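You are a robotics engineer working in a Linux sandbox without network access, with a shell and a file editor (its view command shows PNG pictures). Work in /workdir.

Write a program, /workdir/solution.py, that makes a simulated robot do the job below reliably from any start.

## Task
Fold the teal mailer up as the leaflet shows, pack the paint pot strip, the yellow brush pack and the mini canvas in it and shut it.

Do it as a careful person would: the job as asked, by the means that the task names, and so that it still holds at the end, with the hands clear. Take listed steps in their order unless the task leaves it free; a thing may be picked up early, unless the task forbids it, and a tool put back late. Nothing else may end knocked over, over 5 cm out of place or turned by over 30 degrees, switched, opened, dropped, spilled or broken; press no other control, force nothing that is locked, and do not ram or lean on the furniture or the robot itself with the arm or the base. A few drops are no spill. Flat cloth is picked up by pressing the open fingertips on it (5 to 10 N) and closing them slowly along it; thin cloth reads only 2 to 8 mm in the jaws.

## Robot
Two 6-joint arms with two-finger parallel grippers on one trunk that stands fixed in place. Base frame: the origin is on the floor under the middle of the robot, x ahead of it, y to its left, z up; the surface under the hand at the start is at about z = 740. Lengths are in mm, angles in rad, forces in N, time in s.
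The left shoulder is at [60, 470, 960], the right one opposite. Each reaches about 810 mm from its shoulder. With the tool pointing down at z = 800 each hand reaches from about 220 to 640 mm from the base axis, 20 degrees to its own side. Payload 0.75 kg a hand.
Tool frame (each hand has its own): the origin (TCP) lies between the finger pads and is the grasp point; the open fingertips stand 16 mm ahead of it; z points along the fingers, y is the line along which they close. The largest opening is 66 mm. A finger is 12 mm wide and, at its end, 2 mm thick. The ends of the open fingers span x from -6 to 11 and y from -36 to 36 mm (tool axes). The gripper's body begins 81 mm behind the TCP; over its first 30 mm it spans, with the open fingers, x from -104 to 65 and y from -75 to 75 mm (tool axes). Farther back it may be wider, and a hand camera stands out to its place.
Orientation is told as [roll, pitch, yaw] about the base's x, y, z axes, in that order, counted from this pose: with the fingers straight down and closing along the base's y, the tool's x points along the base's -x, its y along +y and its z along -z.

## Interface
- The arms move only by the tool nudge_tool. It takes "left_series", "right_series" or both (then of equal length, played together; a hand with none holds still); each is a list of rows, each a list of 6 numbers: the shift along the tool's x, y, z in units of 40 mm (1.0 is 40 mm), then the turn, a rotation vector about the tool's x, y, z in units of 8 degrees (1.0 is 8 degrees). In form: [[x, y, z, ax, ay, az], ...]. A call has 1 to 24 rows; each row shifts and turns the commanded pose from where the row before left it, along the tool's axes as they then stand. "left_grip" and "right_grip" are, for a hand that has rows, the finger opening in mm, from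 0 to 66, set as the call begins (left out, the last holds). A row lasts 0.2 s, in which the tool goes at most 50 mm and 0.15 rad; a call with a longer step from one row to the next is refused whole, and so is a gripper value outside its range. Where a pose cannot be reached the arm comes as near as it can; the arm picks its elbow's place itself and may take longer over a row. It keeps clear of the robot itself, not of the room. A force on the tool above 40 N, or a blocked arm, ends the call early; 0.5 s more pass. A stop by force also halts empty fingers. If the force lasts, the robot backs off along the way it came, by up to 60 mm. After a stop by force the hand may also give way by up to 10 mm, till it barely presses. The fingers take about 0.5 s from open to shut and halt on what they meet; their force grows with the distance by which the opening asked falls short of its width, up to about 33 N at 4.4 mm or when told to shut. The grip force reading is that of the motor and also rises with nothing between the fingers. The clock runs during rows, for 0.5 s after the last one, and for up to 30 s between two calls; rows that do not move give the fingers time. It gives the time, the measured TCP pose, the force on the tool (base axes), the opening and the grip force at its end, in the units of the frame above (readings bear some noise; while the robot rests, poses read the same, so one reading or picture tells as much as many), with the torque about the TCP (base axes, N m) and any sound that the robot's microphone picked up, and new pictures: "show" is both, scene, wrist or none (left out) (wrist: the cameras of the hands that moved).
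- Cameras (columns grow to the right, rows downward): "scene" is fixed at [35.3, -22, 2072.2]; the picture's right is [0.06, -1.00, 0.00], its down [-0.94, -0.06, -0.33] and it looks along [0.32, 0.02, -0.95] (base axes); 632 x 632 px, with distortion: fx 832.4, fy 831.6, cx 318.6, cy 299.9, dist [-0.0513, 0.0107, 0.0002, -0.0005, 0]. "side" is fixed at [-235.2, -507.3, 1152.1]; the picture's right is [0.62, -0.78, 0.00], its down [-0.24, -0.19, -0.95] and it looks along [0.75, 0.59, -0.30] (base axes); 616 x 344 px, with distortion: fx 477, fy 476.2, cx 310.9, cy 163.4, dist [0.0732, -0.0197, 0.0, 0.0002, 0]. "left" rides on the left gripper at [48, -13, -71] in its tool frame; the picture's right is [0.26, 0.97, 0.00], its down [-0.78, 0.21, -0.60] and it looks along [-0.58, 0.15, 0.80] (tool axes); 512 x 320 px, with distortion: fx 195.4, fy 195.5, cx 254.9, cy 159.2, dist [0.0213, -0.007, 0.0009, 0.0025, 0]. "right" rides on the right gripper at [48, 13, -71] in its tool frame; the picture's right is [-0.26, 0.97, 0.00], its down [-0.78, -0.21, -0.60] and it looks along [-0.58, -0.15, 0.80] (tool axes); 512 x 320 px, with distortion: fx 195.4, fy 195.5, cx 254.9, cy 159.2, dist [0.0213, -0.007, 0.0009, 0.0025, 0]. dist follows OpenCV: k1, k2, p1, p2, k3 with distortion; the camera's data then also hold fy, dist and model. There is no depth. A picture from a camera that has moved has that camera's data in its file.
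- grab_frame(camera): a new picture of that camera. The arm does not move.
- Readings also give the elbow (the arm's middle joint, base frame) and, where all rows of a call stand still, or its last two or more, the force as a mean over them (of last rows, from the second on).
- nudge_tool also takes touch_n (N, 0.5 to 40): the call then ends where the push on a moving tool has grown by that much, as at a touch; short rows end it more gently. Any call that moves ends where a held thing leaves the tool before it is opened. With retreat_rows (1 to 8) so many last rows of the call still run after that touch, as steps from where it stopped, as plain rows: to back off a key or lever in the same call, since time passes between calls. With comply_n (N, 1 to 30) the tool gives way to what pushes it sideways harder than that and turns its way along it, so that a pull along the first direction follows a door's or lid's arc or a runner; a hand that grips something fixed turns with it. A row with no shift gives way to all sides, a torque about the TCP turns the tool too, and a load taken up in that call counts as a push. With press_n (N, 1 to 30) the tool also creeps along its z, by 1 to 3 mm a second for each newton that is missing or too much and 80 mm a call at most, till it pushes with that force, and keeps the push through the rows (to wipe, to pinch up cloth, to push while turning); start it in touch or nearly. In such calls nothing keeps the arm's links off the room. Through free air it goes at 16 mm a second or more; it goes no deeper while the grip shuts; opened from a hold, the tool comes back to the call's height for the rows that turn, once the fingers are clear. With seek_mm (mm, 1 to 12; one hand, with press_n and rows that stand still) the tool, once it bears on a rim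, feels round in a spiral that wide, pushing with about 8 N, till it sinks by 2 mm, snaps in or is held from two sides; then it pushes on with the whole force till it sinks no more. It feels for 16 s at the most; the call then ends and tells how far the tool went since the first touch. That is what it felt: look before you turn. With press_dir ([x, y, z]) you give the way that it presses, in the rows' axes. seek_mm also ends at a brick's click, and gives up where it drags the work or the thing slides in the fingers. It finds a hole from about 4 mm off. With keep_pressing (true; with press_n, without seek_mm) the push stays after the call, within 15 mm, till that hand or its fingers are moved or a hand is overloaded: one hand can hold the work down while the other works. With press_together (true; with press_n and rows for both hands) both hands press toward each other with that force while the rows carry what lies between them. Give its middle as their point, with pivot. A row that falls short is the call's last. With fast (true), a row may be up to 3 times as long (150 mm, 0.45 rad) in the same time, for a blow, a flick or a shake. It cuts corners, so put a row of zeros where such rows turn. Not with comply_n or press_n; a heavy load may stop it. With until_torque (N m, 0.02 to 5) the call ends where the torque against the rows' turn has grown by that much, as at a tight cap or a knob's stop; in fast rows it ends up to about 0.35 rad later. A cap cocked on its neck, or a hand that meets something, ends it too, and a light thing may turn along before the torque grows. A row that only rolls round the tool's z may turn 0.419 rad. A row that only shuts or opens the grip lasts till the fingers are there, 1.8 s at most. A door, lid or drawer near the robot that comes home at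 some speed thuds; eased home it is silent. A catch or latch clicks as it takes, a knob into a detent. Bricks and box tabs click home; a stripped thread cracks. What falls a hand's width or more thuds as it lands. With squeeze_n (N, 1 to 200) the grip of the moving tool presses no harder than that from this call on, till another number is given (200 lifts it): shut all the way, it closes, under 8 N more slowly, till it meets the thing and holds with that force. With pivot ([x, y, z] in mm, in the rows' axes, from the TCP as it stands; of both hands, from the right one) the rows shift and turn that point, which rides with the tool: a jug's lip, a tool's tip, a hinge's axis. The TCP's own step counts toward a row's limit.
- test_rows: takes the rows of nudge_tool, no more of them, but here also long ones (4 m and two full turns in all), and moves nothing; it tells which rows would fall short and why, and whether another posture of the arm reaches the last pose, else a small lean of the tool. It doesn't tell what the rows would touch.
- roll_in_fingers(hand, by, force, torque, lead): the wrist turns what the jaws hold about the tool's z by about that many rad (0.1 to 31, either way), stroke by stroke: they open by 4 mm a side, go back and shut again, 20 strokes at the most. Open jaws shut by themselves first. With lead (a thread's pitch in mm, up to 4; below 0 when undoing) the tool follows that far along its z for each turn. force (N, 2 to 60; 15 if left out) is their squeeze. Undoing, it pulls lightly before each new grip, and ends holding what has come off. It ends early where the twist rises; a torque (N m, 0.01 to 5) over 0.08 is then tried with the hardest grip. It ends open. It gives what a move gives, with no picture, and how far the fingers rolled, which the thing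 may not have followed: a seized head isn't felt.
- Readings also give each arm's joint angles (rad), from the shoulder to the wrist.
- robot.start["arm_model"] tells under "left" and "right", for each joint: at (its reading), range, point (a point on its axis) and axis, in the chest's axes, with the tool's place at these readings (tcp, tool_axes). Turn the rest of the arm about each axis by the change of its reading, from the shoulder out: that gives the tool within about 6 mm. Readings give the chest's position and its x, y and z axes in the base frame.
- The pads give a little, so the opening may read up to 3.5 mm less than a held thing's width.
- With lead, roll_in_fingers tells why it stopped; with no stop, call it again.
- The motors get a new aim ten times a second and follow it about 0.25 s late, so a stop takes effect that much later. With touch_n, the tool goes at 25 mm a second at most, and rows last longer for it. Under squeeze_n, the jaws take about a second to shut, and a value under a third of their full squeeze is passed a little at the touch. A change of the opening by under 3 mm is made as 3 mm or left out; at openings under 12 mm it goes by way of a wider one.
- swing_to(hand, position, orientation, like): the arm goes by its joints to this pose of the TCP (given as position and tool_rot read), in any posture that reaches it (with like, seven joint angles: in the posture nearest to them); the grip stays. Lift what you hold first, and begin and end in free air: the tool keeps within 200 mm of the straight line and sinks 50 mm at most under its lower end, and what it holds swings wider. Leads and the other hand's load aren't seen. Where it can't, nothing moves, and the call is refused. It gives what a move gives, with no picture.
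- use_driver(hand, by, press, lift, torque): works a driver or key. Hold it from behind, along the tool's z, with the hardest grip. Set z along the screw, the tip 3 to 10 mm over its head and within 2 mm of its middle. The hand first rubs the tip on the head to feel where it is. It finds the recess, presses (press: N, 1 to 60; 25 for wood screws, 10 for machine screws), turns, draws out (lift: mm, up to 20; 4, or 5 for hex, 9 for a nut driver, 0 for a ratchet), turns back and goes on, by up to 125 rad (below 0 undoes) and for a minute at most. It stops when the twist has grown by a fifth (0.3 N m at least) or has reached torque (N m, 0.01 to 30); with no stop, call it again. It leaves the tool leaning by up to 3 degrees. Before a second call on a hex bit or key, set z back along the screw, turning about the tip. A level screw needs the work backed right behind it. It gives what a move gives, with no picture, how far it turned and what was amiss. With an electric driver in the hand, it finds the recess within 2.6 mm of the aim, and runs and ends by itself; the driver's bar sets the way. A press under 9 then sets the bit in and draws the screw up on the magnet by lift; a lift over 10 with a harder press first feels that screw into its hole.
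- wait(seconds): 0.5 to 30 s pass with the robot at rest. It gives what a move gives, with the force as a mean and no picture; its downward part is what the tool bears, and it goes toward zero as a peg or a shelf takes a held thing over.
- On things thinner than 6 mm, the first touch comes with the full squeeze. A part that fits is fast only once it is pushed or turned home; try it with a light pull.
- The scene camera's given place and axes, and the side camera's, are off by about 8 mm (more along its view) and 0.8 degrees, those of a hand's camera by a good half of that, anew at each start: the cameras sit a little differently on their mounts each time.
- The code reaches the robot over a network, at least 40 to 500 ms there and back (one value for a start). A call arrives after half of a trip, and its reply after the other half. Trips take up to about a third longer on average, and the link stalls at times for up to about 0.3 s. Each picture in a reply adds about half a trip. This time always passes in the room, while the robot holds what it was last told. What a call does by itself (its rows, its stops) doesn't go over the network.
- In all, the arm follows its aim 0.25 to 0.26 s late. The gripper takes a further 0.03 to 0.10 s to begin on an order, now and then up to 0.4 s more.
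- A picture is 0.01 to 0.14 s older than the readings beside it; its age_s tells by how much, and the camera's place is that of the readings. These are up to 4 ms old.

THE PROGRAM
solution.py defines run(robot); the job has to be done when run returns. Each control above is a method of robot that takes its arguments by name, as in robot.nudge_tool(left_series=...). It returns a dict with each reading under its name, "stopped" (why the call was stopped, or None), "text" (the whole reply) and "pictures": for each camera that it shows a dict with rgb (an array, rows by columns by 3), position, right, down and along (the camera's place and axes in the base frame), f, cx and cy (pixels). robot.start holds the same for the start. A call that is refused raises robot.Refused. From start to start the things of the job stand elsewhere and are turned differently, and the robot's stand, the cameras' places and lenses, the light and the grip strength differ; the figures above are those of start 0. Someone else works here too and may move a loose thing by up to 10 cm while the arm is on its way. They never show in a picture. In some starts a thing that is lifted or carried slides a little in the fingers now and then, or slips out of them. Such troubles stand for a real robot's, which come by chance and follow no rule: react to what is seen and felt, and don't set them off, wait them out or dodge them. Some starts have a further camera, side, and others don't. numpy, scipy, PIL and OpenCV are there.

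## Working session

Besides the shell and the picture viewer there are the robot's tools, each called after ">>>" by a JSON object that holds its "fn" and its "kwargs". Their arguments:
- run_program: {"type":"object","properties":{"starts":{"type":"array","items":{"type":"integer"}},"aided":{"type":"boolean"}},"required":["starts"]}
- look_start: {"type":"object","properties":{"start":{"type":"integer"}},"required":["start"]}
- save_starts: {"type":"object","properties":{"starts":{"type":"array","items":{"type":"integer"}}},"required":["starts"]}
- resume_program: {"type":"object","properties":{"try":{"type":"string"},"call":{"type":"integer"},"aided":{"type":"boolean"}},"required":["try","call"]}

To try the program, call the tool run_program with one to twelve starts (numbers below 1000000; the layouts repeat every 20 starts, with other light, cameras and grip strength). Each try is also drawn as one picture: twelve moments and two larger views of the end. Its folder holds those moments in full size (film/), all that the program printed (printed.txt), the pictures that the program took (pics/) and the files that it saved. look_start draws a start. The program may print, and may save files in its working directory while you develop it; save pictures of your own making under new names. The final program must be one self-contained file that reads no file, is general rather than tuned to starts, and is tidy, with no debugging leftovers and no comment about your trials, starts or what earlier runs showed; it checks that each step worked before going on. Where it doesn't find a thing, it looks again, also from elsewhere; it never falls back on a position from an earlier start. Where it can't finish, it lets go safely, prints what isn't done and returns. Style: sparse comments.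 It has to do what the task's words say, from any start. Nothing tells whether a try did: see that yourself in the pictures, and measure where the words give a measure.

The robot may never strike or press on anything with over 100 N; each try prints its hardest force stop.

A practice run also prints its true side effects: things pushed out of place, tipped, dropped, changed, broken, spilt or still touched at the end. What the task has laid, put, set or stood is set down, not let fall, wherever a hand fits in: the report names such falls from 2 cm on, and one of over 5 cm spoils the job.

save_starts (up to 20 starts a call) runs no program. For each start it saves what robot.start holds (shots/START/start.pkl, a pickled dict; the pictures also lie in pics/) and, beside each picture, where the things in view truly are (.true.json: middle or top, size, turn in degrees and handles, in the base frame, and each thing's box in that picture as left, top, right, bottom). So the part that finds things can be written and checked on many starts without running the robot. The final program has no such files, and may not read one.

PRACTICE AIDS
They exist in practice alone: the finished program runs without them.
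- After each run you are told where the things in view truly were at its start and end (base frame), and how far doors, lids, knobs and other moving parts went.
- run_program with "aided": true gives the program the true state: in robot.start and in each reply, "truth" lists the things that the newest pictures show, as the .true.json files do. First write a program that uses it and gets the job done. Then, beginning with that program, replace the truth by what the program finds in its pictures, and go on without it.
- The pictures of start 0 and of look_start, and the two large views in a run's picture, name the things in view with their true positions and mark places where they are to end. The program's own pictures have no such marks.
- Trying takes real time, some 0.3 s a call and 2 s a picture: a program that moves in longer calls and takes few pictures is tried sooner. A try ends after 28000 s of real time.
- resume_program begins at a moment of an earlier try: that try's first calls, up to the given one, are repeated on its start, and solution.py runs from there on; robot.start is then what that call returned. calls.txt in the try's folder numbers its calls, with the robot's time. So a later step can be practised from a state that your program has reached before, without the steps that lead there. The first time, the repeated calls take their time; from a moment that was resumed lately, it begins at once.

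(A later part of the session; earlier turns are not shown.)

```bash
cd /workdir && cat dev/prim.py
```

```text
UP = vec(0, 0, 1)
def cs(t): return np.cos(np.radians(t)), np.sin(np.radians(t))
def loc(j, a): return rz(-j.place[2]) @ (a.pose().p - vec(*j.place[:2], TABLE))
def T(a, u, v, k): return tool(u, v * a.side, k * a.side)
def hold(j, a, u, v, R, F=16, via=90, w=0):
    j.move({a: a.route(j.at((u, v, via), R))}, grip={a: w}, free=True)
    j.reach({a: j.at((u, v, 14), R)})
    j.move({a: j.at((u, v, 3 + w / 2 * abs(R[2, 1])), R, (0, 0, -4))}, step=4)
    j.move({a: j.at(loc(j, a), R, (0, 0, -F))}, step=4); j.rep('hold', a)
def unhold(j, a, up=80):
    g = a.goal
    j.move({a: [g.pushing((0, 0, 0)), g.pushing((0, 0, 0)).shifted(g.R[:, 2] * -12)]}, step=5, hold=0)
    j.move({a: a.goal.shifted((0, 0, up))}, free=True)
def slide(j, to, u, lean, F=9):
    P = lambda a, z, f=0: j.at((u, 190 * a.side, z), T(a, lean, 3, -90), (0, 0, -f))
    j.move({a: a.route(P(a, 70)) for a in j.arms}, grip={a: 0 for a in j.arms}, free=True)
    j.reach({a: P(a, 13) for a in j.arms})
    j.move({a: P(a, 4, F) for a in j.arms}, step=4)
    at = {a: loc(j, a) for a in j.arms}
    Q = lambda a, z, f: j.at(at[a] + UP * z, T(a, lean, 3, -90), UP * -f)
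    start = j.place.copy(); to = vec(*to); paths = {a: [] for a in j.arms}
    n = int(max(norm(to[:2] - start[:2]), 2 * abs(to[2] - start[2])) / 10) + 2
    for k in range(1, n + 1):
        j.place = start + (to - start) * k / n
        for a in j.arms:
            q = Q(a, 0, F); paths[a].append(q.pushing(q.force + unit(q.p - (paths[a][-1] if paths[a] else a.pose()).p) * vec(1, 1, 0) * .45 * F))
    j.move(paths, step=10); j.rep('slid', *j.arms)
    j.move({a: [Q(a, 0, 0), Q(a, 10, 0)] for a in j.arms}, step=5, hold=0)
    j.move({a: Q(a, 80, 0) for a in j.arms}, free=True, show='wrist'); j.rep('up')
    j.place = j.true_place()

def on(name, angles, u, v, z=1.35):
    R, t = folded(angles)[name]; return R @ vec(u, v, z) + t
def other(j, a): return j.right if a is j.left else j.left
def against(j, a, poses, k=.55):
    """the holder pushes back"""
    b = other(j, a); g = b.goal
    if g.force[2] > -8: return {a: poses}
    def aimed(p):
        F, d = p.force * vec(1, 1, 0), (g.p - p.p) * vec(1, 1, 0)
        side = np.cross(UP, F)
        return p.pushing(p.force + side * np.clip(.7 * (side @ d) / max(F @ d, 1e-6), -.4, .4)) if F @ d > 0 else p
    poses = [aimed(p) for p in poses]
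    return {a: poses, b: [g.pushing((-k * p.force[0], -k * p.force[1], g.force[2])) for p in poses]}
def sweep(j, a, path, stops, f=0., step=5, tag='', gain=.4, fmax=16, f0=0, quiet=False, **k):
    """path(t) -> p, R, force; adds a force along the path that makes up for the lag"""
    way = lambda t: unit(path(t + .5)[0] - path(t - .5)[0])
    for t0, t1 in zip(stops, stops[1:]):
        ts = np.linspace(t0, t1, max(1, int(abs(t1 - t0) / step)) + 1)
        ps = []
        for i, t in enumerate(ts):
            p, R, F = path(t); ps.append(j.at(p, R, F + way(t) * (f0 + (f - f0) * i / (len(ts) - 1))))
        j.move(against(j, a, ps[1:]), step=30, hold=0, **k)
        lag = (path(t1)[0] - loc(j, a)) @ way(t1)
        if not quiet or t1 == stops[-1]: j.rep('%s %d f %.1f lag %.1f' % (tag, t1, f, lag), a)
        f0, f = f, np.clip(f + gain * lag, 0, fmax)
    return f0
def peel(j, a, hinge, out, L, stops, w=36, F=8, D=3, lean=10, f=2, spin=0, sink=10, release=True):
    hinge, out = vec(*hinge), vec(*out, 0)
    R = tool(lean * out[0], lean * out[1], spin * a.side)
    off = -R[:, 1] * np.sign(R[:, 1] @ out) * w / 2
    rad = lambda th: -(out * cs(th)[0] + UP * cs(th)[1])
    edge = lambda th, r=L: hinge - r * rad(th)
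    for attempt in range(3):
        e = edge(0) + off
        j.move({a: a.route(j.at(e + out * 7 + UP * 60, R))}, grip={a: w}, free=True)
        j.reach({a: j.at(e + out * 7 + UP * 8, R)}, tolerance=2.5)
        j.move({a: j.at(e + out * 6, R, (0, 0, -D))}, step=3)
        e[2] = loc(j, a)[2]
        j.move(against(j, a, [j.at(e + out * 3, R, -UP * D), j.at(e, R, rad(0) * 8 - UP * D), j.at(e, R, rad(0) * F - UP * (D + F * .15))]), step=2, hold=4); j.rep('in', a)
        j.move(against(j, a, [j.at(e, R, rad(0) * F - UP * sink)]), step=2, hold=1); j.rep('sink', a)
        d = loc(j, a) - edge(0) - off
        sweep(j, a, lambda t: (edge(t) + off + d, R, rad(t) * F * np.interp(t, [30, 70], [1, .7])), stops, f=f, step=3, tag='peel', gain=.3, quiet=True)
        if norm((loc(j, a) - off - d - hinge) * (np.abs(out) + UP)) > L - 8: break
        j.move(against(j, a, [a.pose(), a.pose().shifted(UP * 50)]), step=15)
    t = stops[-1] * .5
    if release == 'gently':
        j.call('wait', seconds=2)
        j.move(against(j, a, [j.at(edge(t + 4) + off + d, R, rad(t) * 5), j.at(edge(t + 4, L + 2) + off, R), j.at(edge(t + 4, L + 14) + off, R), j.at(edge(t, L + 24) + off + UP * 10, R)]), step=5, show='wrist'); j.rep('off')
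    elif release:
        j.move(against(j, a, [j.at(edge(t + 8) + off + d, R, rad(t) * 5), j.at(edge(t, L + 2) + off, R), j.at(edge(t, L + 16) + off, R), j.at(edge(t, L + 24) + off + UP * 10, R)]), step=6, show='wrist'); j.rep('off')
def ear(j, a, end, top=150, dwell=0, th=90):
    s = a.side; wall = {1: 'back', -1: 'front'}[end]; name = '%s %s ear' % (a.name, wall)
    def path(t):
        R = T(a, np.interp(t, [20, 100], [6 * end, -13 * end]), np.interp(t, [40, 100], [47, 55]), np.interp(t, [-58, 0], [-76 if end < 0 else -90, -90]))
        M, o = folded({wall + ' wall': th, name: max(t, 0)})[name]; n = -M[:, 2]
        return M @ vec(end * np.interp(t, [-10, 60, 100], [71, 84, 82]), s * np.interp(t, [30, 80], [149, 144]), 1.35) + o + n * (1.35 + 2 * abs(n @ R[:, 1]) + 6 * abs(n @ R[:, 0])) + vec(-1.0 * end, .38 * s, 0) * min(t, 0), R, UP * 0
    p, R, _ = path(-58)
    j.reach({a: a.route(j.at(p - R[:, 2] * 60 + UP * 30, R)) + [j.at(p, R)]}, grip={a: 0}, tolerance=3)
    sweep(j, a, path, [-58, -10, 25, 60, 100, 130, top], f=2, step=6, tag=name, fmax=5, quiet=True)
    if dwell: j.call('wait', seconds=dwell)
    sweep(j, a, path, [top, 68], f=0, step=10, tag='back', fmax=0)
    j.move({a: a.goal.shifted(a.goal.R[:, 2] * -70)}, free=True)
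def inner_point(a, al, be, r, u=-10):
    n = a.name
    M, o = folded({n + ' outer wall': al, n + ' wall top': be / 2, n + ' inner wall': be / 2})[n + ' inner wall']
    return M @ vec(u, a.side * (169.1 + r), -.5) + o
def flap_point(a, al, top, inner, r, u):
    n = a.name
    M, o = folded({n + ' outer wall': al, n + ' wall top': top, n + ' inner wall': inner})[n + ' inner wall']
    return M @ vec(u, a.side * (169.1 + r), -.5) + o
def roll(j, a, u=-10):
    s = a.side
    def pose(p, w, lu, lv, F=(0, 0, 0)):
        R = T(a, lu, lv, 0); y = R[:, 1] * np.sign(R[1, 1] * s)
        return j.at(p + y * (w / 2 + 2), R, vec(*F) * vec(1, s, 1))
    P = lambda *k: flap_point(a, *k, u)
    b = other(j, a); g = b.goal
    j.reach({a: a.route(pose(vec(u, 250 * s, 50), 0, 0, 46)) + [pose(vec(u, 243 * s, 13), 0, 0, 46)]}, grip={a: 0}, tolerance=2.5)
    def tipped(deg):
        M = rz(j.place[2]) @ rx(deg * s) @ rz(-j.place[2]); o = on_table(j.place, vec(0, -103 * s, 0))
        return Pose(o + M @ (g.p - o) + UP * deg * .5, M @ g.R)
    j.move({b: [tipped(0), tipped(6.5)]}, step=4, hold=2, show='wrist'); j.snap(a.name); j.rep('tipped', b)
    j.move({a: pose(vec(u, 212 * s, 14), 0, 0, 46)}, step=5, hold=1, show='wrist'); j.rep('scoop', a)
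    j.move({a: [pose(P(12, 6, 6, 44), 0, -2, 44), pose(P(16, 7, 7, 42), 0, -3, 43)], b: [tipped(0), g]}, step=5, show='wrist'); j.rep('down', a, b)
    steps = [([(30, 10, 10, 38, 0, -6, 40), (45, 10, 10, 35, 0, -10, 34), (62, 10, 10, 35, 0, -15, 26), (80, 12, 12, 35, 0, -20, 18), (90, 18, 14, 35, 0, -22, 14)], 0),
             ([(91, 40, 14, 36, 50, -22, 6)], 50), ([(91, 62, 14, 38, 64, -22, 0)], 64), ([(91, 84, 16, 42, 64, -22, 0)], 64)]
    for ks, w in steps:
        j.move(against(j, a, [pose(P(al, t, i, r), w, lu, lv, (0, -1.5, 0)) for al, t, i, r, w, lu, lv in ks]), grip={a: w}, step=7, show='wrist'); j.rep('roll', a)
def square(j, b):
    R = T(b, 0, 60, -90); P = lambda z, F=0: j.at((0, 90 * b.side, z), R, (0, 0, -F))
    j.reach({b: b.route(j.at((-10, 115 * b.side, 110), R)) + [P(72)]}, grip={b: 50}, tolerance=2.5)
    j.move({b: P(56, 10)}, step=4, show='wrist'); j.rep('on ears', b)
    for w in (38, 26):
        j.move({b: P(53, 12)}, grip={b: w}, step=4, hold=2, show='wrist'); j.rep('ears %d' % w, b)
def seat(j, a, u=-10, N=14, F=26):
    s = a.side; R = T(a, -22, 0, 0)
    for w, z in ((56, 46), (47, 33), (38, 23), (28, 16), (0, 14)):
        j.move({a: j.at((u, s * (106 - max(w, 12) / 2), z), R, (0, 0, -2))}, grip={a: w}, step=6, hold=2, show='wrist'); j.rep('close', a)
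    j.move({a: j.at(loc(j, a), R, (0, 0, -F))}, grip={a: 0}, squeeze_n=N, step=3, hold=4, show='wrist'); j.rep('down', a)
    j.move({a: a.pose()}, hold=1)
    v = loc(j, a)[1]
    j.move({a: a.goal}, grip={a: 30}, hold=3, squeeze_n=200)
    j.move({a: [j.at((u, v, 30), R), j.at((u - 8, v, 90), R)]}, step=10, show='wrist'); j.rep('up', a)
def erect(j, a, end, top=94, dwell=5, start=55):
    s = a.side; wall = {1: 'back', -1: 'front'}[end] + ' wall'
    R = T(a, 22, 52, -90) if end > 0 else T(a, -8, 30, -90)
    def path(t):
        M, o = folded({wall: t})[wall]; n = -M[:, 2]
        return M @ vec(end * 100, s * 84, 1.35) + o + n * (1.35 + 2 * abs(n @ R[:, 1]) + 6 * abs(n @ R[:, 0])), R, UP * 0
    p = path(start)[0]
    j.reach({a: a.route(j.at(p - R[:, 2] * 70 + UP * 10, R)) + [j.at(p, R)]}, grip={a: 0}, tolerance=3)
    sweep(j, a, path, [start, top], f=2, step=5, tag=wall, show='wrist', fmax=9)
    j.move({a: [j.at(*path(70)), j.at(*path(70)).shifted(a.goal.R[:, 2] * -80)]}, free=True)
def clasp(j, b, F=15, v=50, z=20):
    R = T(b, 0, 20, 90); P = lambda h: j.at((-61.5, v * b.side, z), R).shifted(-(rz(j.place[2]) @ R)[:, 2] * h)
    j.reach({b: b.route(P(75))}, grip={b: 44}, tolerance=3)
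    j.reach({b: P(0)}, step=12)
    j.move({b: P(0)}, grip={b: 0}, hold=4)
    j.move({b: b.pose().pushing(UP * -F)}, step=4, show='wrist'); j.rep('clasp', b)
def unclasp(j, b):
    g = b.goal.pushing((0, 0, 0))
    j.move({b: g}, hold=1)
    j.move({b: g}, grip={b: 30}, hold=2)
    j.move({b: g.shifted(g.R[:, 2] * -85)}, step=15, free=True)
def press(j, a, u=-10):
    R = T(a, -22, 0, 0)
    j.reach({a: j.at((u, 99 * a.side, 74), R)}, grip={a: 0})
    for F in (8, 18):
        j.move({a: j.at((u, 99 * a.side, 63), R, (0, 0, -F))}, step=4, hold=3, show='wrist'); j.rep('press %d' % F, a)
    j.move({a: [j.at((u, 99 * a.side, 65), R), j.at((u - 20, 110 * a.side, 120), R)]}, step=8, show='wrist'); j.rep('up')
def seat2(j, a, u=-10, N=14, F=24):
    s = a.side; R = T(a, -22, 0, 0)
    P = lambda w, z, lv=0, f=2: j.at((u, s * (105.5 - max(w, 10) / 2), z), T(a, -22, lv, 0), (0, 0, -f))
    for w, z in ((56, 46), (47, 33), (38, 22), (31, 14), (25, 9)):
        j.move({a: P(w, z)}, grip={a: w}, step=6, hold=2, show='wrist'); j.rep('close', a)
    j.move({a: P(14, 9)}, grip={a: 0}, step=6, hold=5, show='wrist'); j.rep('shut', a)
    for k in range(3):
        if a.width < 13: break
        j.move({a: P(a.width - 2, 12, 12, -4)}, step=3, hold=2, show='wrist'); j.rep('rock', a)
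        j.move({a: P(a.width - 2, 10, 0, 0)}, step=3, hold=2, show='wrist'); j.rep('rock', a)
    j.move({a: P(10, 24)}, grip={a: 16}, step=6, hold=1, show='wrist'); j.rep('regrip', a)
    j.move({a: P(10, 24)}, grip={a: 0}, hold=3, show='wrist'); j.rep('regrip', a)
    j.move({a: j.at(loc(j, a), R, (0, 0, -F))}, grip={a: 0}, squeeze_n=N, step=3, hold=4, show='wrist'); j.rep('down', a)
    j.move({a: a.pose()}, hold=1)
    v = loc(j, a)[1]
    j.move({a: a.goal}, grip={a: 30}, hold=3, squeeze_n=200)
    j.move({a: [j.at((u, v, 30), R), j.at((u - 8, v, 90), R)]}, step=10, show='wrist'); j.rep('up', a)
def seat3(j, a, u=-8, N=14, F=22):
    s = a.side; R = T(a, -22, 0, 0)
    P = lambda w, z, lv=0, f=2: j.at((u, s * (105.5 - max(w, 10) / 2), z), T(a, -22, lv, 0), (0, 0, -f))
    for w, z in ((56, 46), (47, 33), (38, 23), (30, 17)):
        j.move({a: P(w, z)}, grip={a: w}, step=6, hold=1)
    j.move({a: P(18, 17)}, grip={a: 0}, step=6, hold=3, show='wrist'); j.rep('shut', a)
    for k in range(3):
        j.move({a: P(a.width - 3, 18, 13, -3)}, step=3, hold=2, show='wrist'); j.rep('rock', a)
        j.move({a: P(a.width, 18, 0, 0)}, step=3, hold=1, show='wrist'); j.rep('rock', a)
        if a.width < 12: break
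    j.move({a: j.at(loc(j, a), R, (0, 0, -F))}, grip={a: 0}, squeeze_n=N, step=3, hold=4, show='wrist'); j.rep('down', a)
    j.move({a: a.pose()}, hold=1)
    v = loc(j, a)[1]
    j.move({a: a.goal}, grip={a: 30}, hold=3, squeeze_n=200)
    j.move({a: [j.at((u, v, 30), R), j.at((u - 20, v, 100), R)]}, step=10, show='wrist'); j.rep('up', a)
    return v
def press2(j, a, v):
    R = T(a, -15, 10, -90); P = lambda z, F=0: j.at((-3, v, z), R, (0, 0, -F))
    j.reach({a: a.route(j.at((-25, v, 110), R)) + [P(76)]}, grip={a: 0})
    j.move({a: [P(64, 6), P(63, 21)]}, step=4, hold=4, show='wrist'); j.rep('press', a)
    j.move({a: [P(66), j.at((-25, v + 10 * a.side, 120), R)]}, step=8, show='wrist'); j.rep('up')
def lidat(name, u, v, z=1.35, **k):
    ang = {'back wall': 90, 'lid': k.get('th', 0), 'tuck flap': k.get('ph', 0), 'left lid wing': k.get('w', 0), 'right lid wing': k.get('w', 0)}
    M, o = folded(ang)[name]; return M @ vec(u, v, z) + o, M
def tuck(j, a, top=115, lam=66, F=4):
    s = a.side
    def path(t, back=0):
        p, M = lidat("tuck flap", 262, 58 * s, th=np.interp(t, [0, 40], [0, -4]), ph=t)
        R = M @ ry(90) @ T(a, 0, lam, 90)
        return p - R[:, 2] * back, R, UP * -F * min(t / 30, 1)
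    j.reach({a: a.route(j.at(*path(0, 85)))}, grip={a: 44}, tolerance=3)
    j.reach({a: j.at(*path(0))}, step=12)
    j.move({a: a.goal}, grip={a: 0}, hold=4, show='wrist'); j.rep('pinch', a)
    sweep(j, a, path, [0, 25, 55, 85, top], f=0, step=5, tag='tuck', fmax=0, show='wrist')
    j.call('wait', seconds=4)
    sweep(j, a, lambda t: path(t)[:2] + (UP * 0,), [top, top * .6], f=0, step=5, tag='tuck', fmax=0, show='wrist')
    j.move({a: a.goal}, grip={a: 30}, hold=2)
    j.move({a: j.at(*path(top * .6, 80)[:2])}, step=15, free=True, show='wrist'); j.rep('off')
def wing(j, a, top=164, dwell=4):
    s = a.side; name = a.name + ' lid wing'
    def path(t):
        R = T(a, np.interp(t, [20, 100], [8, -15]), np.interp(t, [40, 100], [50, 58]), -90)
        p, M = lidat(name, 176, s * np.interp(t, [30, 80], [131, 128]), w=max(t, 0), th=np.interp(t, [0, 30, 80, 140], [0, 5, 1, -3])); n = -M[:, 2]
        return p + n * (1.35 + 2 * abs(n @ R[:, 1]) + 6 * abs(n @ R[:, 0])) - vec(1, 0, 0) * min(t, 0), R, UP * 0
    p, R, _ = path(-20)
    j.reach({a: a.route(j.at(p - R[:, 2] * 50 + UP * 30, R)) + [j.at(p, R)]}, grip={a: 0}, tolerance=3)
    sweep(j, a, path, [-20, 10, 35, 65, 100, 130, 150, top], f=2, step=6, tag=name, fmax=7, quiet=True); j.snap(a.name)
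    j.call('wait', seconds=dwell)
    sweep(j, a, path, [top, 72], f=0, step=10, tag='back', fmax=0, show='wrist')
    j.move({a: a.goal.shifted(a.goal.R[:, 2] * -70)}, free=True)
def pin(j, b, u=15, F=18):
    R = T(b, 0, 48, 0); P = lambda z, f=0: j.at((u, 99.5 * b.side, z), R, (0, 0, -f))
    j.reach({b: b.route(j.at((u, 150 * b.side, 130), R)) + [P(76)]}, grip={b: 0})
    j.move({b: [P(65, 5), P(64, F)]}, step=4, hold=2); j.rep('pin', b)
def lower(j, a, v=-10, top=84):
    s = a.side
    def path(t):
        p, M = lidat('lid', 240.2, v * s, th=t)
        R = T(a, 0, np.interp(t, [0, 70], [45, 30]), 0)
        return p + vec(np.interp(t, [0, 60], [-1, 5]), 0, 3), R, -M[:, 0] * np.interp(t, [0, 15, 30, 50, 80], [13, 13, 6, 3, 0])
    p, R, F = path(-1)
    j.reach({a: a.route(j.at(p + vec(-10, 50 * s, 45), R)) + [j.at(p + UP * 16, R)]}, grip={a: 0}, tolerance=2)
    j.move({a: [j.at(p + UP * 2, R, UP * -3), j.at(p, R, F)]}, step=4, show='wrist'); j.rep('top', a)
    sweep(j, a, path, [-1, 12, 26, 45, 65, top], f=3, step=4, tag='lid', fmax=6, show='wrist')
    j.call('wait', seconds=5); j.snap('scene')
    sweep(j, a, lambda t: path(t)[:2] + (UP * 0,), [top, 42], f=0, step=8, tag='lid', fmax=0, show='wrist')
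    j.move({a: a.route(a.goal.shifted((0, 0, 20)), j.at((-90, 0, 175), T(a, -30, 5, -90)))}, free=True); j.snap('scene')
def shut(j, a, v=-30, w=33):
    s = a.side; K = [0, 1, 2, 3, 4]
    R = T(a, -38, 0, -90); y = R[:, 1] * np.sign(R[2, 1])
    def path(t):
        th, ph = np.interp(t, K, [50, 55, 56, 67, 78]), np.interp(t, K, [35, 88, 121, 122, 115])
        p, M = lidat('tuck flap', 240.2 + np.interp(t, [1, 4], [32, 25]), v * s, th=th, ph=ph); n = -M[:, 2]
        return p + n * 2 + y * w / 2, R, n
    p, R, n = path(0)
    j.reach({a: a.route(j.at(p + vec(-10, 0, 15), R)) + [j.at(p, R)]}, grip={a: w}, tolerance=3)
    for t in K[1:]:
        ps = []
        for x in np.linspace(t - 1, t, 6)[1:]:
            p, R, n = path(x); ps.append(j.at(p, R, -n * np.interp(x, [.5, 2, 4], [0, 4, 3]) - UP * np.interp(x, [2, 4], [0, 3])))
        j.move(against(j, a, ps), step=10, hold=1); j.snap('scene', say=0)
        j.rep('shut %d' % t, a)
    j.checkpoint('in')
    upper = p + y * w / 2
    R2 = T(a, -8, 0, -90); y2 = R2[:, 1] * np.sign(R2[0, 1])
    j.move(against(j, a, [j.at(upper - y2 * w / 2 + vec(-6, 0, 1), R2, UP * -3)]), step=5, hold=1); j.snap('scene', say=0); j.rep('turned', a)
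    P = lambda z, F: j.at(vec(-38, v * s, z) - y2 * 22, R2, UP * -F)
    j.move({a: P(80, 3)}, grip={a: 44}, step=5, hold=1)
    j.move({a: P(63, 8)}, step=4, hold=2); j.snap('scene', say=0); j.rep('down', a)
    j.move({a: P(62, 18)}, step=5, hold=12); j.snap('scene', say=0); j.rep('down', a)
    j.move({a: [P(66, 0), P(100, 0), j.at((-90, 100, 140), R2)]}, step=8); j.snap('scene')
SIZES = {'paint pot strip': (154, 24, 19), 'yellow brush pack': (155, 28, 16), 'mini canvas': (76, 51, 16)}
def take(j, a, name, along=0):
    t = j.T[name]; size = SIZES[name]
    c = vec(*(rz(j.fix[2])[:2, :2] @ t['centre'][:2] + j.fix[:2]), TABLE); yaw = t['yaw'] + j.fix[2]
    opts = []
    for y in (yaw, yaw + 180):
        R = rz(y) @ tool(along); q = a.solve(Pose(c + UP * 5, R), UPRIGHT)
        if q is not None: opts.append((abs(q[5]), y, R))
    _, y, R = min(opts, key=lambda o: o[0])
    look = Pose(c + UP * (size[2] + 75) + R[:, 0] * 30, R)
    j.reach({a: a.route(look.shifted(UP * 40), look)}, grip={a: 66}, tolerance=3); j.snap(a.name, say=0)
    j.reach({a: Pose(c + UP * (size[2] + 14), R)}, grip={a: min(66, size[1] + 26)})
    j.move({a: Pose(c + UP * (5 + 6 * abs(R[2, 0])), R)}, step=6)
    j.move({a: a.goal}, grip={a: 0}, squeeze_n=20, hold=5); j.rep('took', a); h = a.pose().p[2] - TABLE
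    j.move({a: a.goal.shifted(UP * 110)}, step=15, free=True); j.snap(a.name, say=0); j.rep('lifted', a)
    return h
def lay(j, a, name, h, u, z, R):
    size = SIZES[name]; z = z + h + abs(R[2, 1]) * size[1] / 2
    P = lambda d, F=0: j.at(vec(u, 0, z) - R[:, 2] * d, R, UP * -F)
    j.reach({a: a.route(P(130).shifted((-30, 0, 0)), P(75))}); j.snap(a.name, 'scene', say=0)
    j.move({a: [P(8), P(0, 3)]}, step=7, hold=2); j.rep('laid', a)
    j.move({a: a.pose()}, grip={a: min(66, size[1] + 11)}, squeeze_n=200, hold=3)
    j.move({a: P(90)}, step=12, free=True); j.snap(a.name, say=0); j.rep('off', a)
    j.move({a: a.route(j.parked(a))}, free=True); j.snap('scene', say=0)
    t = j.T[name]; m = j.T['teal mailer']; j.place = j.true_place()
    j.say(name, rz(-m['yaw'] - 90) @ (vec(*t['centre']) - m['centre']), t['yaw'] - m['yaw'], t['tilt'])
```

```bash
cd /workdir && cat dev/stages.py src/dbg.py; for x in 10 27 28 30 31 33 34 35; do echo "### x$x"; cat dev/x$x.py; done; cat dev/mk dev/lib.py
```

```text
def back_grip(j, t, w, r=22):
    M, o = folded({'back wall': t, 'left lid wing': w})['left lid wing']
    return M @ vec(168, 92 + r, 1.35) + o, M @ rz(-10) @ T(j.left, 0, 90, 180)
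def back_path(j):
    def path(t, N=0):
        p, M = back_grip(j, t, np.interp(t, [0, 30, 60, 90, 120, 150, 165], [41, 36, 20, 0, -20, -28, -30]))
        return p, M, -vec(cs(t)[0], 0, cs(t)[1]) * np.interp(t, [0, 60, 98, 120, 160], [0, 2, 13, 9, 0])
    return path
def back_end(j, f):
    L, R = j.arms; path = back_path(j)
    unhold(j, R, 10)
    j.move({R: [R.goal.shifted((-40, -80, 40)), j.at((-80, -240, 170), T(R, -10, 15, -90))]}, free=True)
    sweep(j, L, path, [98, 115, 130, 145, 154], f=f, f0=f, tag='back', fmax=16, quiet=True)
    j.call('wait', seconds=6); j.snap('scene')
    sweep(j, L, lambda t: path(t)[:2] + (UP * -4,), [154, 120, 90], f=0, tag='back', fmax=0, quiet=True)
    j.move({L: L.goal.pushing((0, 0, 0))}, grip={L: 60}, hold=3)
    j.move({L: L.goal.shifted((0, 70, 30))}, step=10); j.snap('scene')
def front(j):
    L, R = j.arms
    j.move({L: L.route(j.at((-100, 60, 130), T(L, -5, 5, -90))), R: R.route(j.at((-10, -170, 100), T(R, 0, 25, 0)))}, free=True)
    hold(j, R, 25, -126, T(R, 0, 28, 0), 19, via=50)
    peel(j, L, (-61.5, -82, 1.35), (-1, 0), 58.5, [0, 10, 25, 42, 60], spin=-90, f=3, F=16)
    V = -72
    Rr = T(L, -13, 20, -90); off = Rr[:, 1] * np.sign(Rr[0, 1]) * 18
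    def path(t):
        rad = vec(-cs(t)[0], 0, cs(t)[1]); nrm = vec(cs(t)[1], 0, cs(t)[0])
        p = vec(-61.5, V, 1.35) + off - 1.35 * nrm
        p = p + (rad * 58.5 + vec(.26, 0, -.97) * 13 if t < 75 else rad * 45.5)
        return p, Rr, -rad * np.interp(t, [15, 28, 60, 90, 150], [0, 7, 6, 3, 3])
    p = path(25)[0]
    j.reach({L: [j.at(p + vec(-14, 0, 12), Rr), j.at(p + vec(-8, 0, 0), Rr)]}, step=10)
    sweep(j, L, path, [25, 40, 57, 75, 95, 115, 135, 153], f=4, tag='front', quiet=True)
    j.call('wait', seconds=6); j.snap('left')
    sweep(j, L, lambda t: path(t)[:2] + (UP * 0,), [153, 75], f=0, tag='front', fmax=0, quiet=True)
    j.move({L: [L.goal.shifted((-10, 0, 5)), L.goal.shifted((-15, 20, 70))]}, step=10)
    unhold(j, R); j.snap('scene')
def ears(j):
    L, R = j.arms
    for a, b in ((R, L), (L, R)):
        j.move({a: a.route(j.at((-60, 240 * a.side, 150), T(a, 0, 30, -90))), b: b.route(j.at((-15, 130 * b.side, 130), T(b, -20, 15, 0)))}, free=True)
        hold(j, b, -12, 50 * b.side, T(b, -20, 15, 0), 19)
        j.T['front wall']['now'] = j.T['back wall']['now'] = 84
        ear(j, a, -1, 140, 4)
        j.T['front wall']['now'] = j.T['back wall']['now'] = 84
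        ear(j, a, 1, 138, 4)
        if a is R: unhold(j, b, 110); j.snap('scene'); j.place = j.true_place()
def wall_point(end, t, v, r=48):
    name = {1: 'back wall', -1: 'front wall'}[end]
    return on(name, {name: t}, end * (61.5 + r), v, -0.8)
def wall_angle(end, p):
    x, z = end * p[0] - 61.5, p[2] - 1.35
    return np.degrees(np.arctan2(z, x)) % 360 + np.degrees(np.arcsin(2.15 / np.hypot(x, z)))
def bear(j, a, end, P, top, off=lambda: 0, along=None):
    now = 140
    for k in range(9):
        t = min(top, now + 9)
        paths = against(j, a, [P(t, np.clip(8 + 5 * (top - now), 0, 17 if k else 12))])
        if along: paths.update(along(t))
        j.move(paths, step=4, hold=4 if k == 0 else 10 if now < top - 6 else 3, show='wrist')
        now = wall_angle(end, loc(j, a) - off()); j.rep('flat %d now %.1f' % (t, now), a)
        if now > top - 1.2: break
    j.move({a: P(top, 8)}, hold=0)
    j.call('wait', seconds=6); j.snap(a.name)
def flatten(j, a, end, v, R, top, along=None):
    P = lambda t, F=0: j.at(wall_point(end, t, v), R, UP * -F)
    j.reach({a: a.route(P(132).shifted((0, 0, 50))) + [P(132)]}, grip={a: 0}, tolerance=2.5)
    bear(j, a, end, P, top, along=along)
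    return P
def back_end2(j, f, top=162):
    L, R = j.arms; path = back_path(j)
    unhold(j, R, 10)
    j.move({R: [R.goal.shifted((-40, -80, 40)), j.at((-80, -240, 170), T(R, -10, 15, -90))]}, free=True)
    sweep(j, L, path, [98, 115, 130, 146], f=f, f0=f, tag='back', fmax=16, quiet=True)
    Rr = T(R, 5, 15, -20)
    j.move({R: R.route(j.at((0, -180, 170), Rr))}, free=True)
    P = flatten(j, R, 1, -20, Rr, top, lambda t: {L: j.at(*path(t)[:2])})
    j.move({R: [P(140), P(140).shifted((0, 0, 40)), j.at((0, -180, 150), Rr), j.at((-60, -240, 150), Rr)]}, step=15)
    sweep(j, L, lambda t: path(t)[:2] + (UP * -4,), [top, 120, 86], f=0, tag='back', fmax=0, quiet=True)
    j.move({L: L.goal.pushing((0, 0, 0))}, grip={L: 60}, hold=3)
    j.move({L: L.goal.shifted((0, 70, 30))}, step=10); j.snap('scene')
def front2(j, top=159):
    L, R = j.arms
    j.move({L: L.route(j.at((-100, 60, 130), T(L, -5, 5, -90))), R: R.route(j.at((-10, -170, 100), T(R, 0, 25, 0)))}, free=True)
    hold(j, R, 20, -128, T(R, 0, 29, 0), 19, via=50)
    peel(j, L, (-61.5, -82, 1.35), (-1, 0), 58.5, [0, 10, 25, 42, 60], spin=-90, f=3, F=16)
    V = -66
    def path(t):
        Rr = T(L, np.interp(t, [95, 140], [-13, -28]), 20, -90); off = Rr[:, 1] * np.sign(Rr[0, 1]) * 18
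        rad = vec(-cs(t)[0], 0, cs(t)[1]); nrm = vec(cs(t)[1], 0, cs(t)[0])
        p = vec(-61.5, V, 1.35) + off - 2.15 * nrm
        p = p + (rad * 58.5 + vec(.26, 0, -.97) * 13 if t < 75 else rad * 46)
        return p, Rr, -rad * np.interp(t, [15, 28, 60, 90, 130], [0, 7, 6, 3, 0])
    p, Rr = path(25)[:2]
    j.reach({L: [j.at(p + vec(-14, 0, 12), Rr), j.at(p + vec(-8, 0, 0), Rr)]}, step=10)
    sweep(j, L, path, [25, 40, 57, 75, 95, 115, 140], f=4, tag='front', quiet=True)
    bear(j, L, -1, lambda t, F: j.at(*path(t)[:2], UP * -F), top, lambda: path(150)[1][:, 1] * np.sign(path(150)[1][0, 1]) * 18)
    sweep(j, L, lambda t: path(t)[:2] + (UP * 0,), [top, 82], f=0, tag='front', fmax=0, quiet=True)
    j.move({L: [L.goal.shifted((-10, 0, 5)), L.goal.shifted((-15, 20, 70))]}, step=10)
    unhold(j, R); j.snap('scene')
def ears2(j):
    L, R = j.arms
    for a, b in ((R, L), (L, R)):
        j.move({a: a.route(j.at((-60, 240 * a.side, 150), T(a, 0, 30, -90))), b: b.route(j.at((-25, 110 * b.side, 130), T(b, -18, 15, 90)))}, free=True)
        hold(j, b, -3, 45 * b.side, T(b, -18, 15, 90), 19)
        ear(j, a, -1, 138, 4)
        ear(j, a, 1, 140, 4)
        if a is R: unhold(j, b, 110); j.snap('scene'); j.place = j.true_place()
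def ears3(j):
    L, R = j.arms
    for a, b in ((R, L), (L, R)):
        j.move({a: a.route(j.at((-60, 240 * a.side, 150), T(a, 0, 30, -90))), b: b.route(j.at((-62, 100 * b.side, 130), T(b, 0, 20, 90)))}, free=True)
        clasp(j, b)
        ear(j, a, -1, 140, 4)
        ear(j, a, 1, 140, 4)
        if a is R: unclasp(j, b); j.snap('scene'); j.place = j.true_place()


import pickle, time, base64, zlib, traceback
np.set_printoptions(precision=1, suppress=True, linewidth=220)
REF = {'teal mailer': (0, 0), 'back wall': (91.1, 0), 'front wall': (-90.9, 0), 'lid': (180.4, 0), 'tuck flap': (266, 0)}
for _n, _s in (('left', 1), ('right', -1)):
    REF.update({_n + ' back ear': (89.7, _s * 127.3), _n + ' front ear': (-89.7, _s * 127.3), _n + ' inner wall': (0, _s * 198.35), _n + ' outer wall': (0, _s * 133), _n + ' wall top': (0, _s * 165.8), _n + ' lid wing': (181.7, _s * 113.8)})


class Dbg(Job):
    def __init__(s, robot):
        s.n = 0; s.T = {}; s.fresh = set(); s.log = []; s.lines = []; s.pics = []; s.npic = 0; s.fix = None; s.verbose = True
        super().__init__(robot)
        s.note(robot.start)

    def note(s, r):
        for t in r.get('truth', []): s.T[t['name'].replace('teal mailer ', '')] = t
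        s.fresh = {t['name'].replace('teal mailer ', '') for t in r.get('truth', [])}

    def call(s, name, **args):
        h = s.heard
        try: r = super().call(name, **args)
        except s.robot.Refused as e: s.say('REFUSED', name, e); raise
        s.n += 1; s.note(r); s.reply = r
        if r['stopped']: s.say('STOP', r['stopped'], '|', r['text'].split('t: ')[0][:200].replace('\n', ' '))
        if s.heard != h: s.say('SOUND', s.heard[len(h):])
        s.log.append(dict(n=s.n, name=name, text=r['text'], t=r.get('t'), **{a.name: dict(q=a.q, aim=a.aim, cmd=a.command, way=a.way, felt=a.felt, mom=r.get(a.name + '_moment'), w=a.width, goal=(a.goal.p, a.goal.R, a.goal.force), cal=a.cal) for a in s.arms}, truth=r.get('truth'), pictures=r.get('pictures') or None, scene_fix=s.scene_fix, place=s.place))
        return r

    def say(s, *a):
        line = '%d ' % s.n + ' '.join(str(x) for x in a); s.lines.append(line)
        if s.verbose: print(line)

    def true_place(s):
        if s.fix is None or all(abs(s.T[n].get('now', 0)) < 1 for n in s.fresh):
            names = [n for n in s.fresh if n in REF]
            a = np.array([complex(*REF[n]) for n in names]); b = np.array([complex(*s.T[n]['centre'][:2]) for n in names])
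            r = np.sum((b - b.mean()) * np.conj(a - a.mean())); r /= abs(r); o = b.mean() - r * a.mean()
            p = vec(o.real, o.imag, np.degrees(np.angle(r)))
        else:
            m = s.T['teal mailer']; p = vec(*m['centre'][:2], (m['yaw'] + 270) % 360 - 180)
        if s.fix is None:
            dy = s.place[2] - p[2]; s.fix = vec(*(s.place[:2] - rz(dy)[:2, :2] @ p[:2]), dy)
        return vec(*(rz(s.fix[2])[:2, :2] @ p[:2] + s.fix[:2]), p[2] + s.fix[2])

    def angles(s):
        if not s.T: return ''
        ab = lambda n: ''.join(w[0] for w in n.split()) if ' ' in n else n
        m = s.T['teal mailer']; d = s.true_place() - s.place
        return 'box %s t%s z%d ' % (np.r_[rz(-s.place[2])[:2, :2] @ d[:2], d[2]], m['tilt'], m['centre'][2] - 741) + ' '.join('%s=%.0f' % (ab(n), s.T[n]['now']) for n in sorted(s.fresh) if abs(s.T[n].get('now', 0)) > 0.5 and n not in getattr(s, 'mute', ()))

    def rep(s, tag, *arms):
        M = rz(s.place[2]); o = tag + ' '
        for a in arms:
            p = a.pose().p
            o += '%s %s e%s F%s w%.0f | ' % (a.name[0].upper(), M.T @ (p - vec(*s.place[:2], TABLE)), M.T @ (p - a.goal.p), np.round(M.T @ a.felt).astype(int), a.width)
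        s.say(o + s.angles())

    def snap(s, *cams, say=True):
        fr = set()
        for c in cams:
            s.call('grab_frame', camera=c); fr |= s.fresh
        s.fresh = fr
        if say: s.say('snap', s.angles())

    def save(s):
        pickle.dump(s.log, open('log.pkl', 'wb')); open('lines.txt', 'w').write('\n'.join(s.lines) + '\n')

    def checkpoint(s, tag):
        skip = ('robot', 'log', 'lines', 'pics', 'left', 'right', 'arms', 'reply', 'sights')
        plain = lambda a: {k: ((v.p, v.R, v.force) if isinstance(v, Pose) else v) for k, v in a.__dict__.items()}
        d = dict(job={k: v for k, v in s.__dict__.items() if k not in skip}, left=plain(s.left), right=plain(s.right))
        open('state_%s.txt' % tag, 'w').write('STATE = %r\n' % base64.b64encode(zlib.compress(pickle.dumps(d))).decode())
        s.say('checkpoint', tag)

    @classmethod
    def restore(cls, robot, state):
        d = pickle.loads(zlib.decompress(base64.b64decode(state)))
        s = cls.__new__(cls); s.__dict__.update(d['job']); s.robot = robot; s.log = []; s.lines = []
        for h in ('left', 'right'):
            a = Arm.__new__(Arm); a.lost = False; a.__dict__.update(d[h]); a.goal = Pose(*a.goal); setattr(s, h, a)
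        s.arms = s.left, s.right
        return s


STATE = None
def run(robot):
    j = Dbg.restore(robot, STATE) if STATE else Dbg(robot)
    try:
        experiment(j)
    except Exception:
        j.say(traceback.format_exc()[-700:])
    j.save()
### x10
def experiment(j):
    L, R = j.arms
    hold(j, R, 165, -50, T(R, -15, 25, -20), 20)
    peel(j, L, (180, 92, 1.35), (0, 1), 49.5, [0, 15, 35, 55, 78])
    def grip(t, w, r=22):
        M, o = folded({'back wall': t, 'left lid wing': w})['left lid wing']
        return M @ vec(168, 92 + r, 1.35) + o, M @ rz(-10) @ T(L, 0, 90, 180)
    j.reach({L: L.route(L.goal.shifted((0, 0, 40)), j.at(*grip(0, 41, 110))) + [j.at(*grip(0, 41, 58))]}, grip={L: 26})
    j.reach({L: j.at(*grip(0, 41))}, step=8); j.rep('round', L)
    j.move({L: L.goal}, grip={L: 0}, hold=4); j.rep('pinch', L)
    unhold(j, R)
    j.place = j.true_place()
    hold(j, R, -15, 20, T(R, -20, 15, -90), 21)
    j.checkpoint('wing')
    def path(t, N=0):
        p, M = grip(t, np.interp(t, [0, 30, 60, 90, 120, 150, 165], [41, 36, 20, 0, -20, -28, -30]))
        return p, M, -vec(cs(t)[0], 0, cs(t)[1]) * np.interp(t, [0, 60, 98, 120, 160], [0, 2, 13, 9, 0])
    f = sweep(j, L, path, [0, 15, 30, 45, 60, 80, 98], f=2, tag='back', show='wrist')
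    j.checkpoint('98')
    unhold(j, R, 10); j.rep('let go', L)
    j.move({R: [R.goal.shifted((-40, -80, 40)), j.at((-80, -240, 170), T(R, -10, 15, -90))]}, free=True); j.snap('scene')
    sweep(j, L, path, [98, 115, 130, 145, 160], f=f, f0=f, tag='back', show='wrist', fmax=16)
    j.snap('scene')
    sweep(j, L, lambda t: path(t)[:2] + (UP * -4,), [160, 135, 110, 86], f=0, tag='back', fmax=0, show='wrist')
    j.move({L: L.goal.pushing((0, 0, 0))}, grip={L: 60}, hold=3); j.rep('open', L)
    j.move({L: L.goal.shifted((0, 70, 30))}, step=10); j.snap('scene', 'left')
    j.checkpoint('back')
### x27
def experiment(j):
    L, R = j.arms
    j.mute = ('left lid wing', 'right lid wing', 'tuck flap', 'right wall top', 'left wall top', 'lid', 'left outer wall')
    j.move({L: L.route(L.goal.shifted((-40, 40, 40)), j.at((-15, 220, 130), T(L, 0, 3, -90)))}, free=True)
    slide(j, (418, 15, 0), -10, 0)
    front2(j)
    j.place = j.true_place()
    j.checkpoint('front')
    ears2(j)
    j.snap('scene'); j.place = j.true_place()
    j.checkpoint('ears')
    a, b = L, R
    j.mute = ('left lid wing', 'right lid wing', 'tuck flap', 'right wall top', 'right back ear', 'right front ear', 'lid')
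    peel(j, a, (-8, 165.8 * a.side, 1.35), (0, a.side), 61, [0, 15, 35, 55, 78], F=10)
    j.checkpoint('peeled')
    roll(j, a)
    seat(j, a)
### x28
def experiment(j):
    L, R = j.arms
    j.mute = ('left lid wing', 'right lid wing', 'tuck flap', 'right wall top', 'left wall top', 'lid', 'left outer wall')
    ears3(j)
    j.snap('scene'); j.place = j.true_place()
    j.checkpoint('ears')
    a, b = L, R
    j.mute = ('left lid wing', 'right lid wing', 'tuck flap', 'right wall top', 'right back ear', 'right front ear', 'lid')
    roll(j, a)
    j.checkpoint('over')
    seat(j, a)
### x30
def experiment(j):
    L, R = j.arms
    j.mute = ('left lid wing', 'right lid wing', 'tuck flap', 'lid', 'left back ear', 'left front ear')
    press2(j, L, 101.5)
    unclasp(j, R); j.snap('scene'); j.place = j.true_place()
    a, b = R, L
    j.move({a: a.route(j.at((-60, 240 * a.side, 150), T(a, 0, 30, 0))), b: b.route(j.at((-62, 100 * b.side, 130), T(b, 0, 20, 90)))}, free=True)
    clasp(j, b)
    roll(j, a)
    v = seat3(j, a)
    press2(j, a, v)
    unclasp(j, b)
    j.move({a: a.route(j.parked(a)) for a in j.arms}, free=True); j.snap('scene', 'side'); j.place = j.true_place()
    j.checkpoint('tray')
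### x31
def experiment(j):
    L, R = j.arms
    j.mute = [n for n in PANELS if 'wall' in n or 'ear' in n]
    a, b = L, R
    j.move({a: a.route(j.at((-20, 200 * a.side, 260), T(a, 0, 50, 60))), b: b.route(j.at((-62, 100 * b.side, 130), T(b, 0, 20, 90)))}, free=True)
    clasp(j, b, z=30)
    tuck(j, a)
    j.move({a: a.route(j.at((20, 230 * a.side, 200), T(a, 0, 45, -90)))}, free=True)
    wing(j, a)
    unclasp(j, b); j.snap('scene'); j.place = j.true_place()
    a, b = R, L
    j.move({a: a.route(j.at((-20, 230 * a.side, 180), T(a, 0, 45, -90))), b: b.route(j.at((-62, 110 * b.side, 130), T(b, 0, 20, 90)))}, free=True)
    clasp(j, b, z=30)
    wing(j, a)
    unclasp(j, b); j.snap('scene', 'side'); j.place = j.true_place()
    j.checkpoint('flaps')
### x33
def experiment(j):
    L, R = j.arms
    j.mute = [n for n in PANELS if 'wall' in n or 'ear' in n]
    for a, b in ((R, L), (L, R)):
        j.move({a: a.route(j.at((-20, 230 * a.side, 180), T(a, 0, 45, -90))), b: b.route(j.at((-62, 110 * b.side, 130), T(b, 0, 20, 90)))}, free=True)
        clasp(j, b, z=30)
        wing(j, a)
        unclasp(j, b); j.snap('scene'); j.place = j.true_place()
    j.checkpoint('flaps')
    a, b = L, R
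    j.move({a: a.route(j.at((-70, 180 * a.side, 240), T(a, 0, 20, -60)))}, free=True)
    pin(j, b)
    lower(j, a)
    j.checkpoint('low')
    shut(j, a)
    unhold(j, b)
    j.call('wait', seconds=20); j.snap('scene', 'side')
### x34
def experiment(j):
    L, R = j.arms
    j.mute = [n for n in PANELS if 'wall' in n or 'ear' in n]
    a, b = L, R
    pin(j, b)
    lower(j, a)
    j.checkpoint('low')
    shut(j, a)
    unhold(j, b)
    j.call('wait', seconds=20); j.snap('scene', 'side')
### x35
def experiment(j):
    L, R = j.arms
    j.mute = [n for n in PANELS if 'wall' in n or 'ear' in n]
    h = take(j, L, 'paint pot strip'); lay(j, L, 'paint pot strip', h, 18, 2.7, T(L, -22, 0, -90))
    h = take(j, R, 'yellow brush pack'); lay(j, R, 'yellow brush pack', h, -15, 2.7, T(R, -5, 0, -90))
    h = take(j, R, 'mini canvas', -26); lay(j, R, 'mini canvas', h, 0, 21.7, T(R, -26, 0, 0))
    j.checkpoint('packed')
#!/bin/bash
cd /workdir; cat src/[a-c]_*.py $(ls src/[d-h]_*.py 2>/dev/null) src/dbg.py dev/prim.py dev/stages.py dev/$1.py $2 > solution.py; python3 -c "import ast;ast.parse(open('/workdir/solution.py').read())"
import pickle, json, glob, sys, time
for f in sorted(glob.glob('/workdir/src/[a-h]_*.py')): exec(compile(open(f).read(), f, 'exec'))
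np.set_printoptions(precision=1, suppress=True, linewidth=200)
def start(s): return pickle.load(open(f'/workdir/shots/{s}/start.pkl','rb'))
def truth(s,cam='scene'):
    t=json.load(open(f'/workdir/shots/{s}/pics/000_{cam}.true.json')); t=t if isinstance(t,list) else t.get('things',t)
    return {e['name']:e for e in t}
def rawview(p): return View(p,p['position'],camera_axes(p))
def grid(ims,n,path='/workdir/tmp/v.png'):
    ims=list(ims); ims+=[ims[0]*0]*(-len(ims)%n)
    cv2.imwrite(path,np.vstack([np.hstack(ims[i:i+n]) for i in range(0,len(ims),n)])[...,::-1])
```

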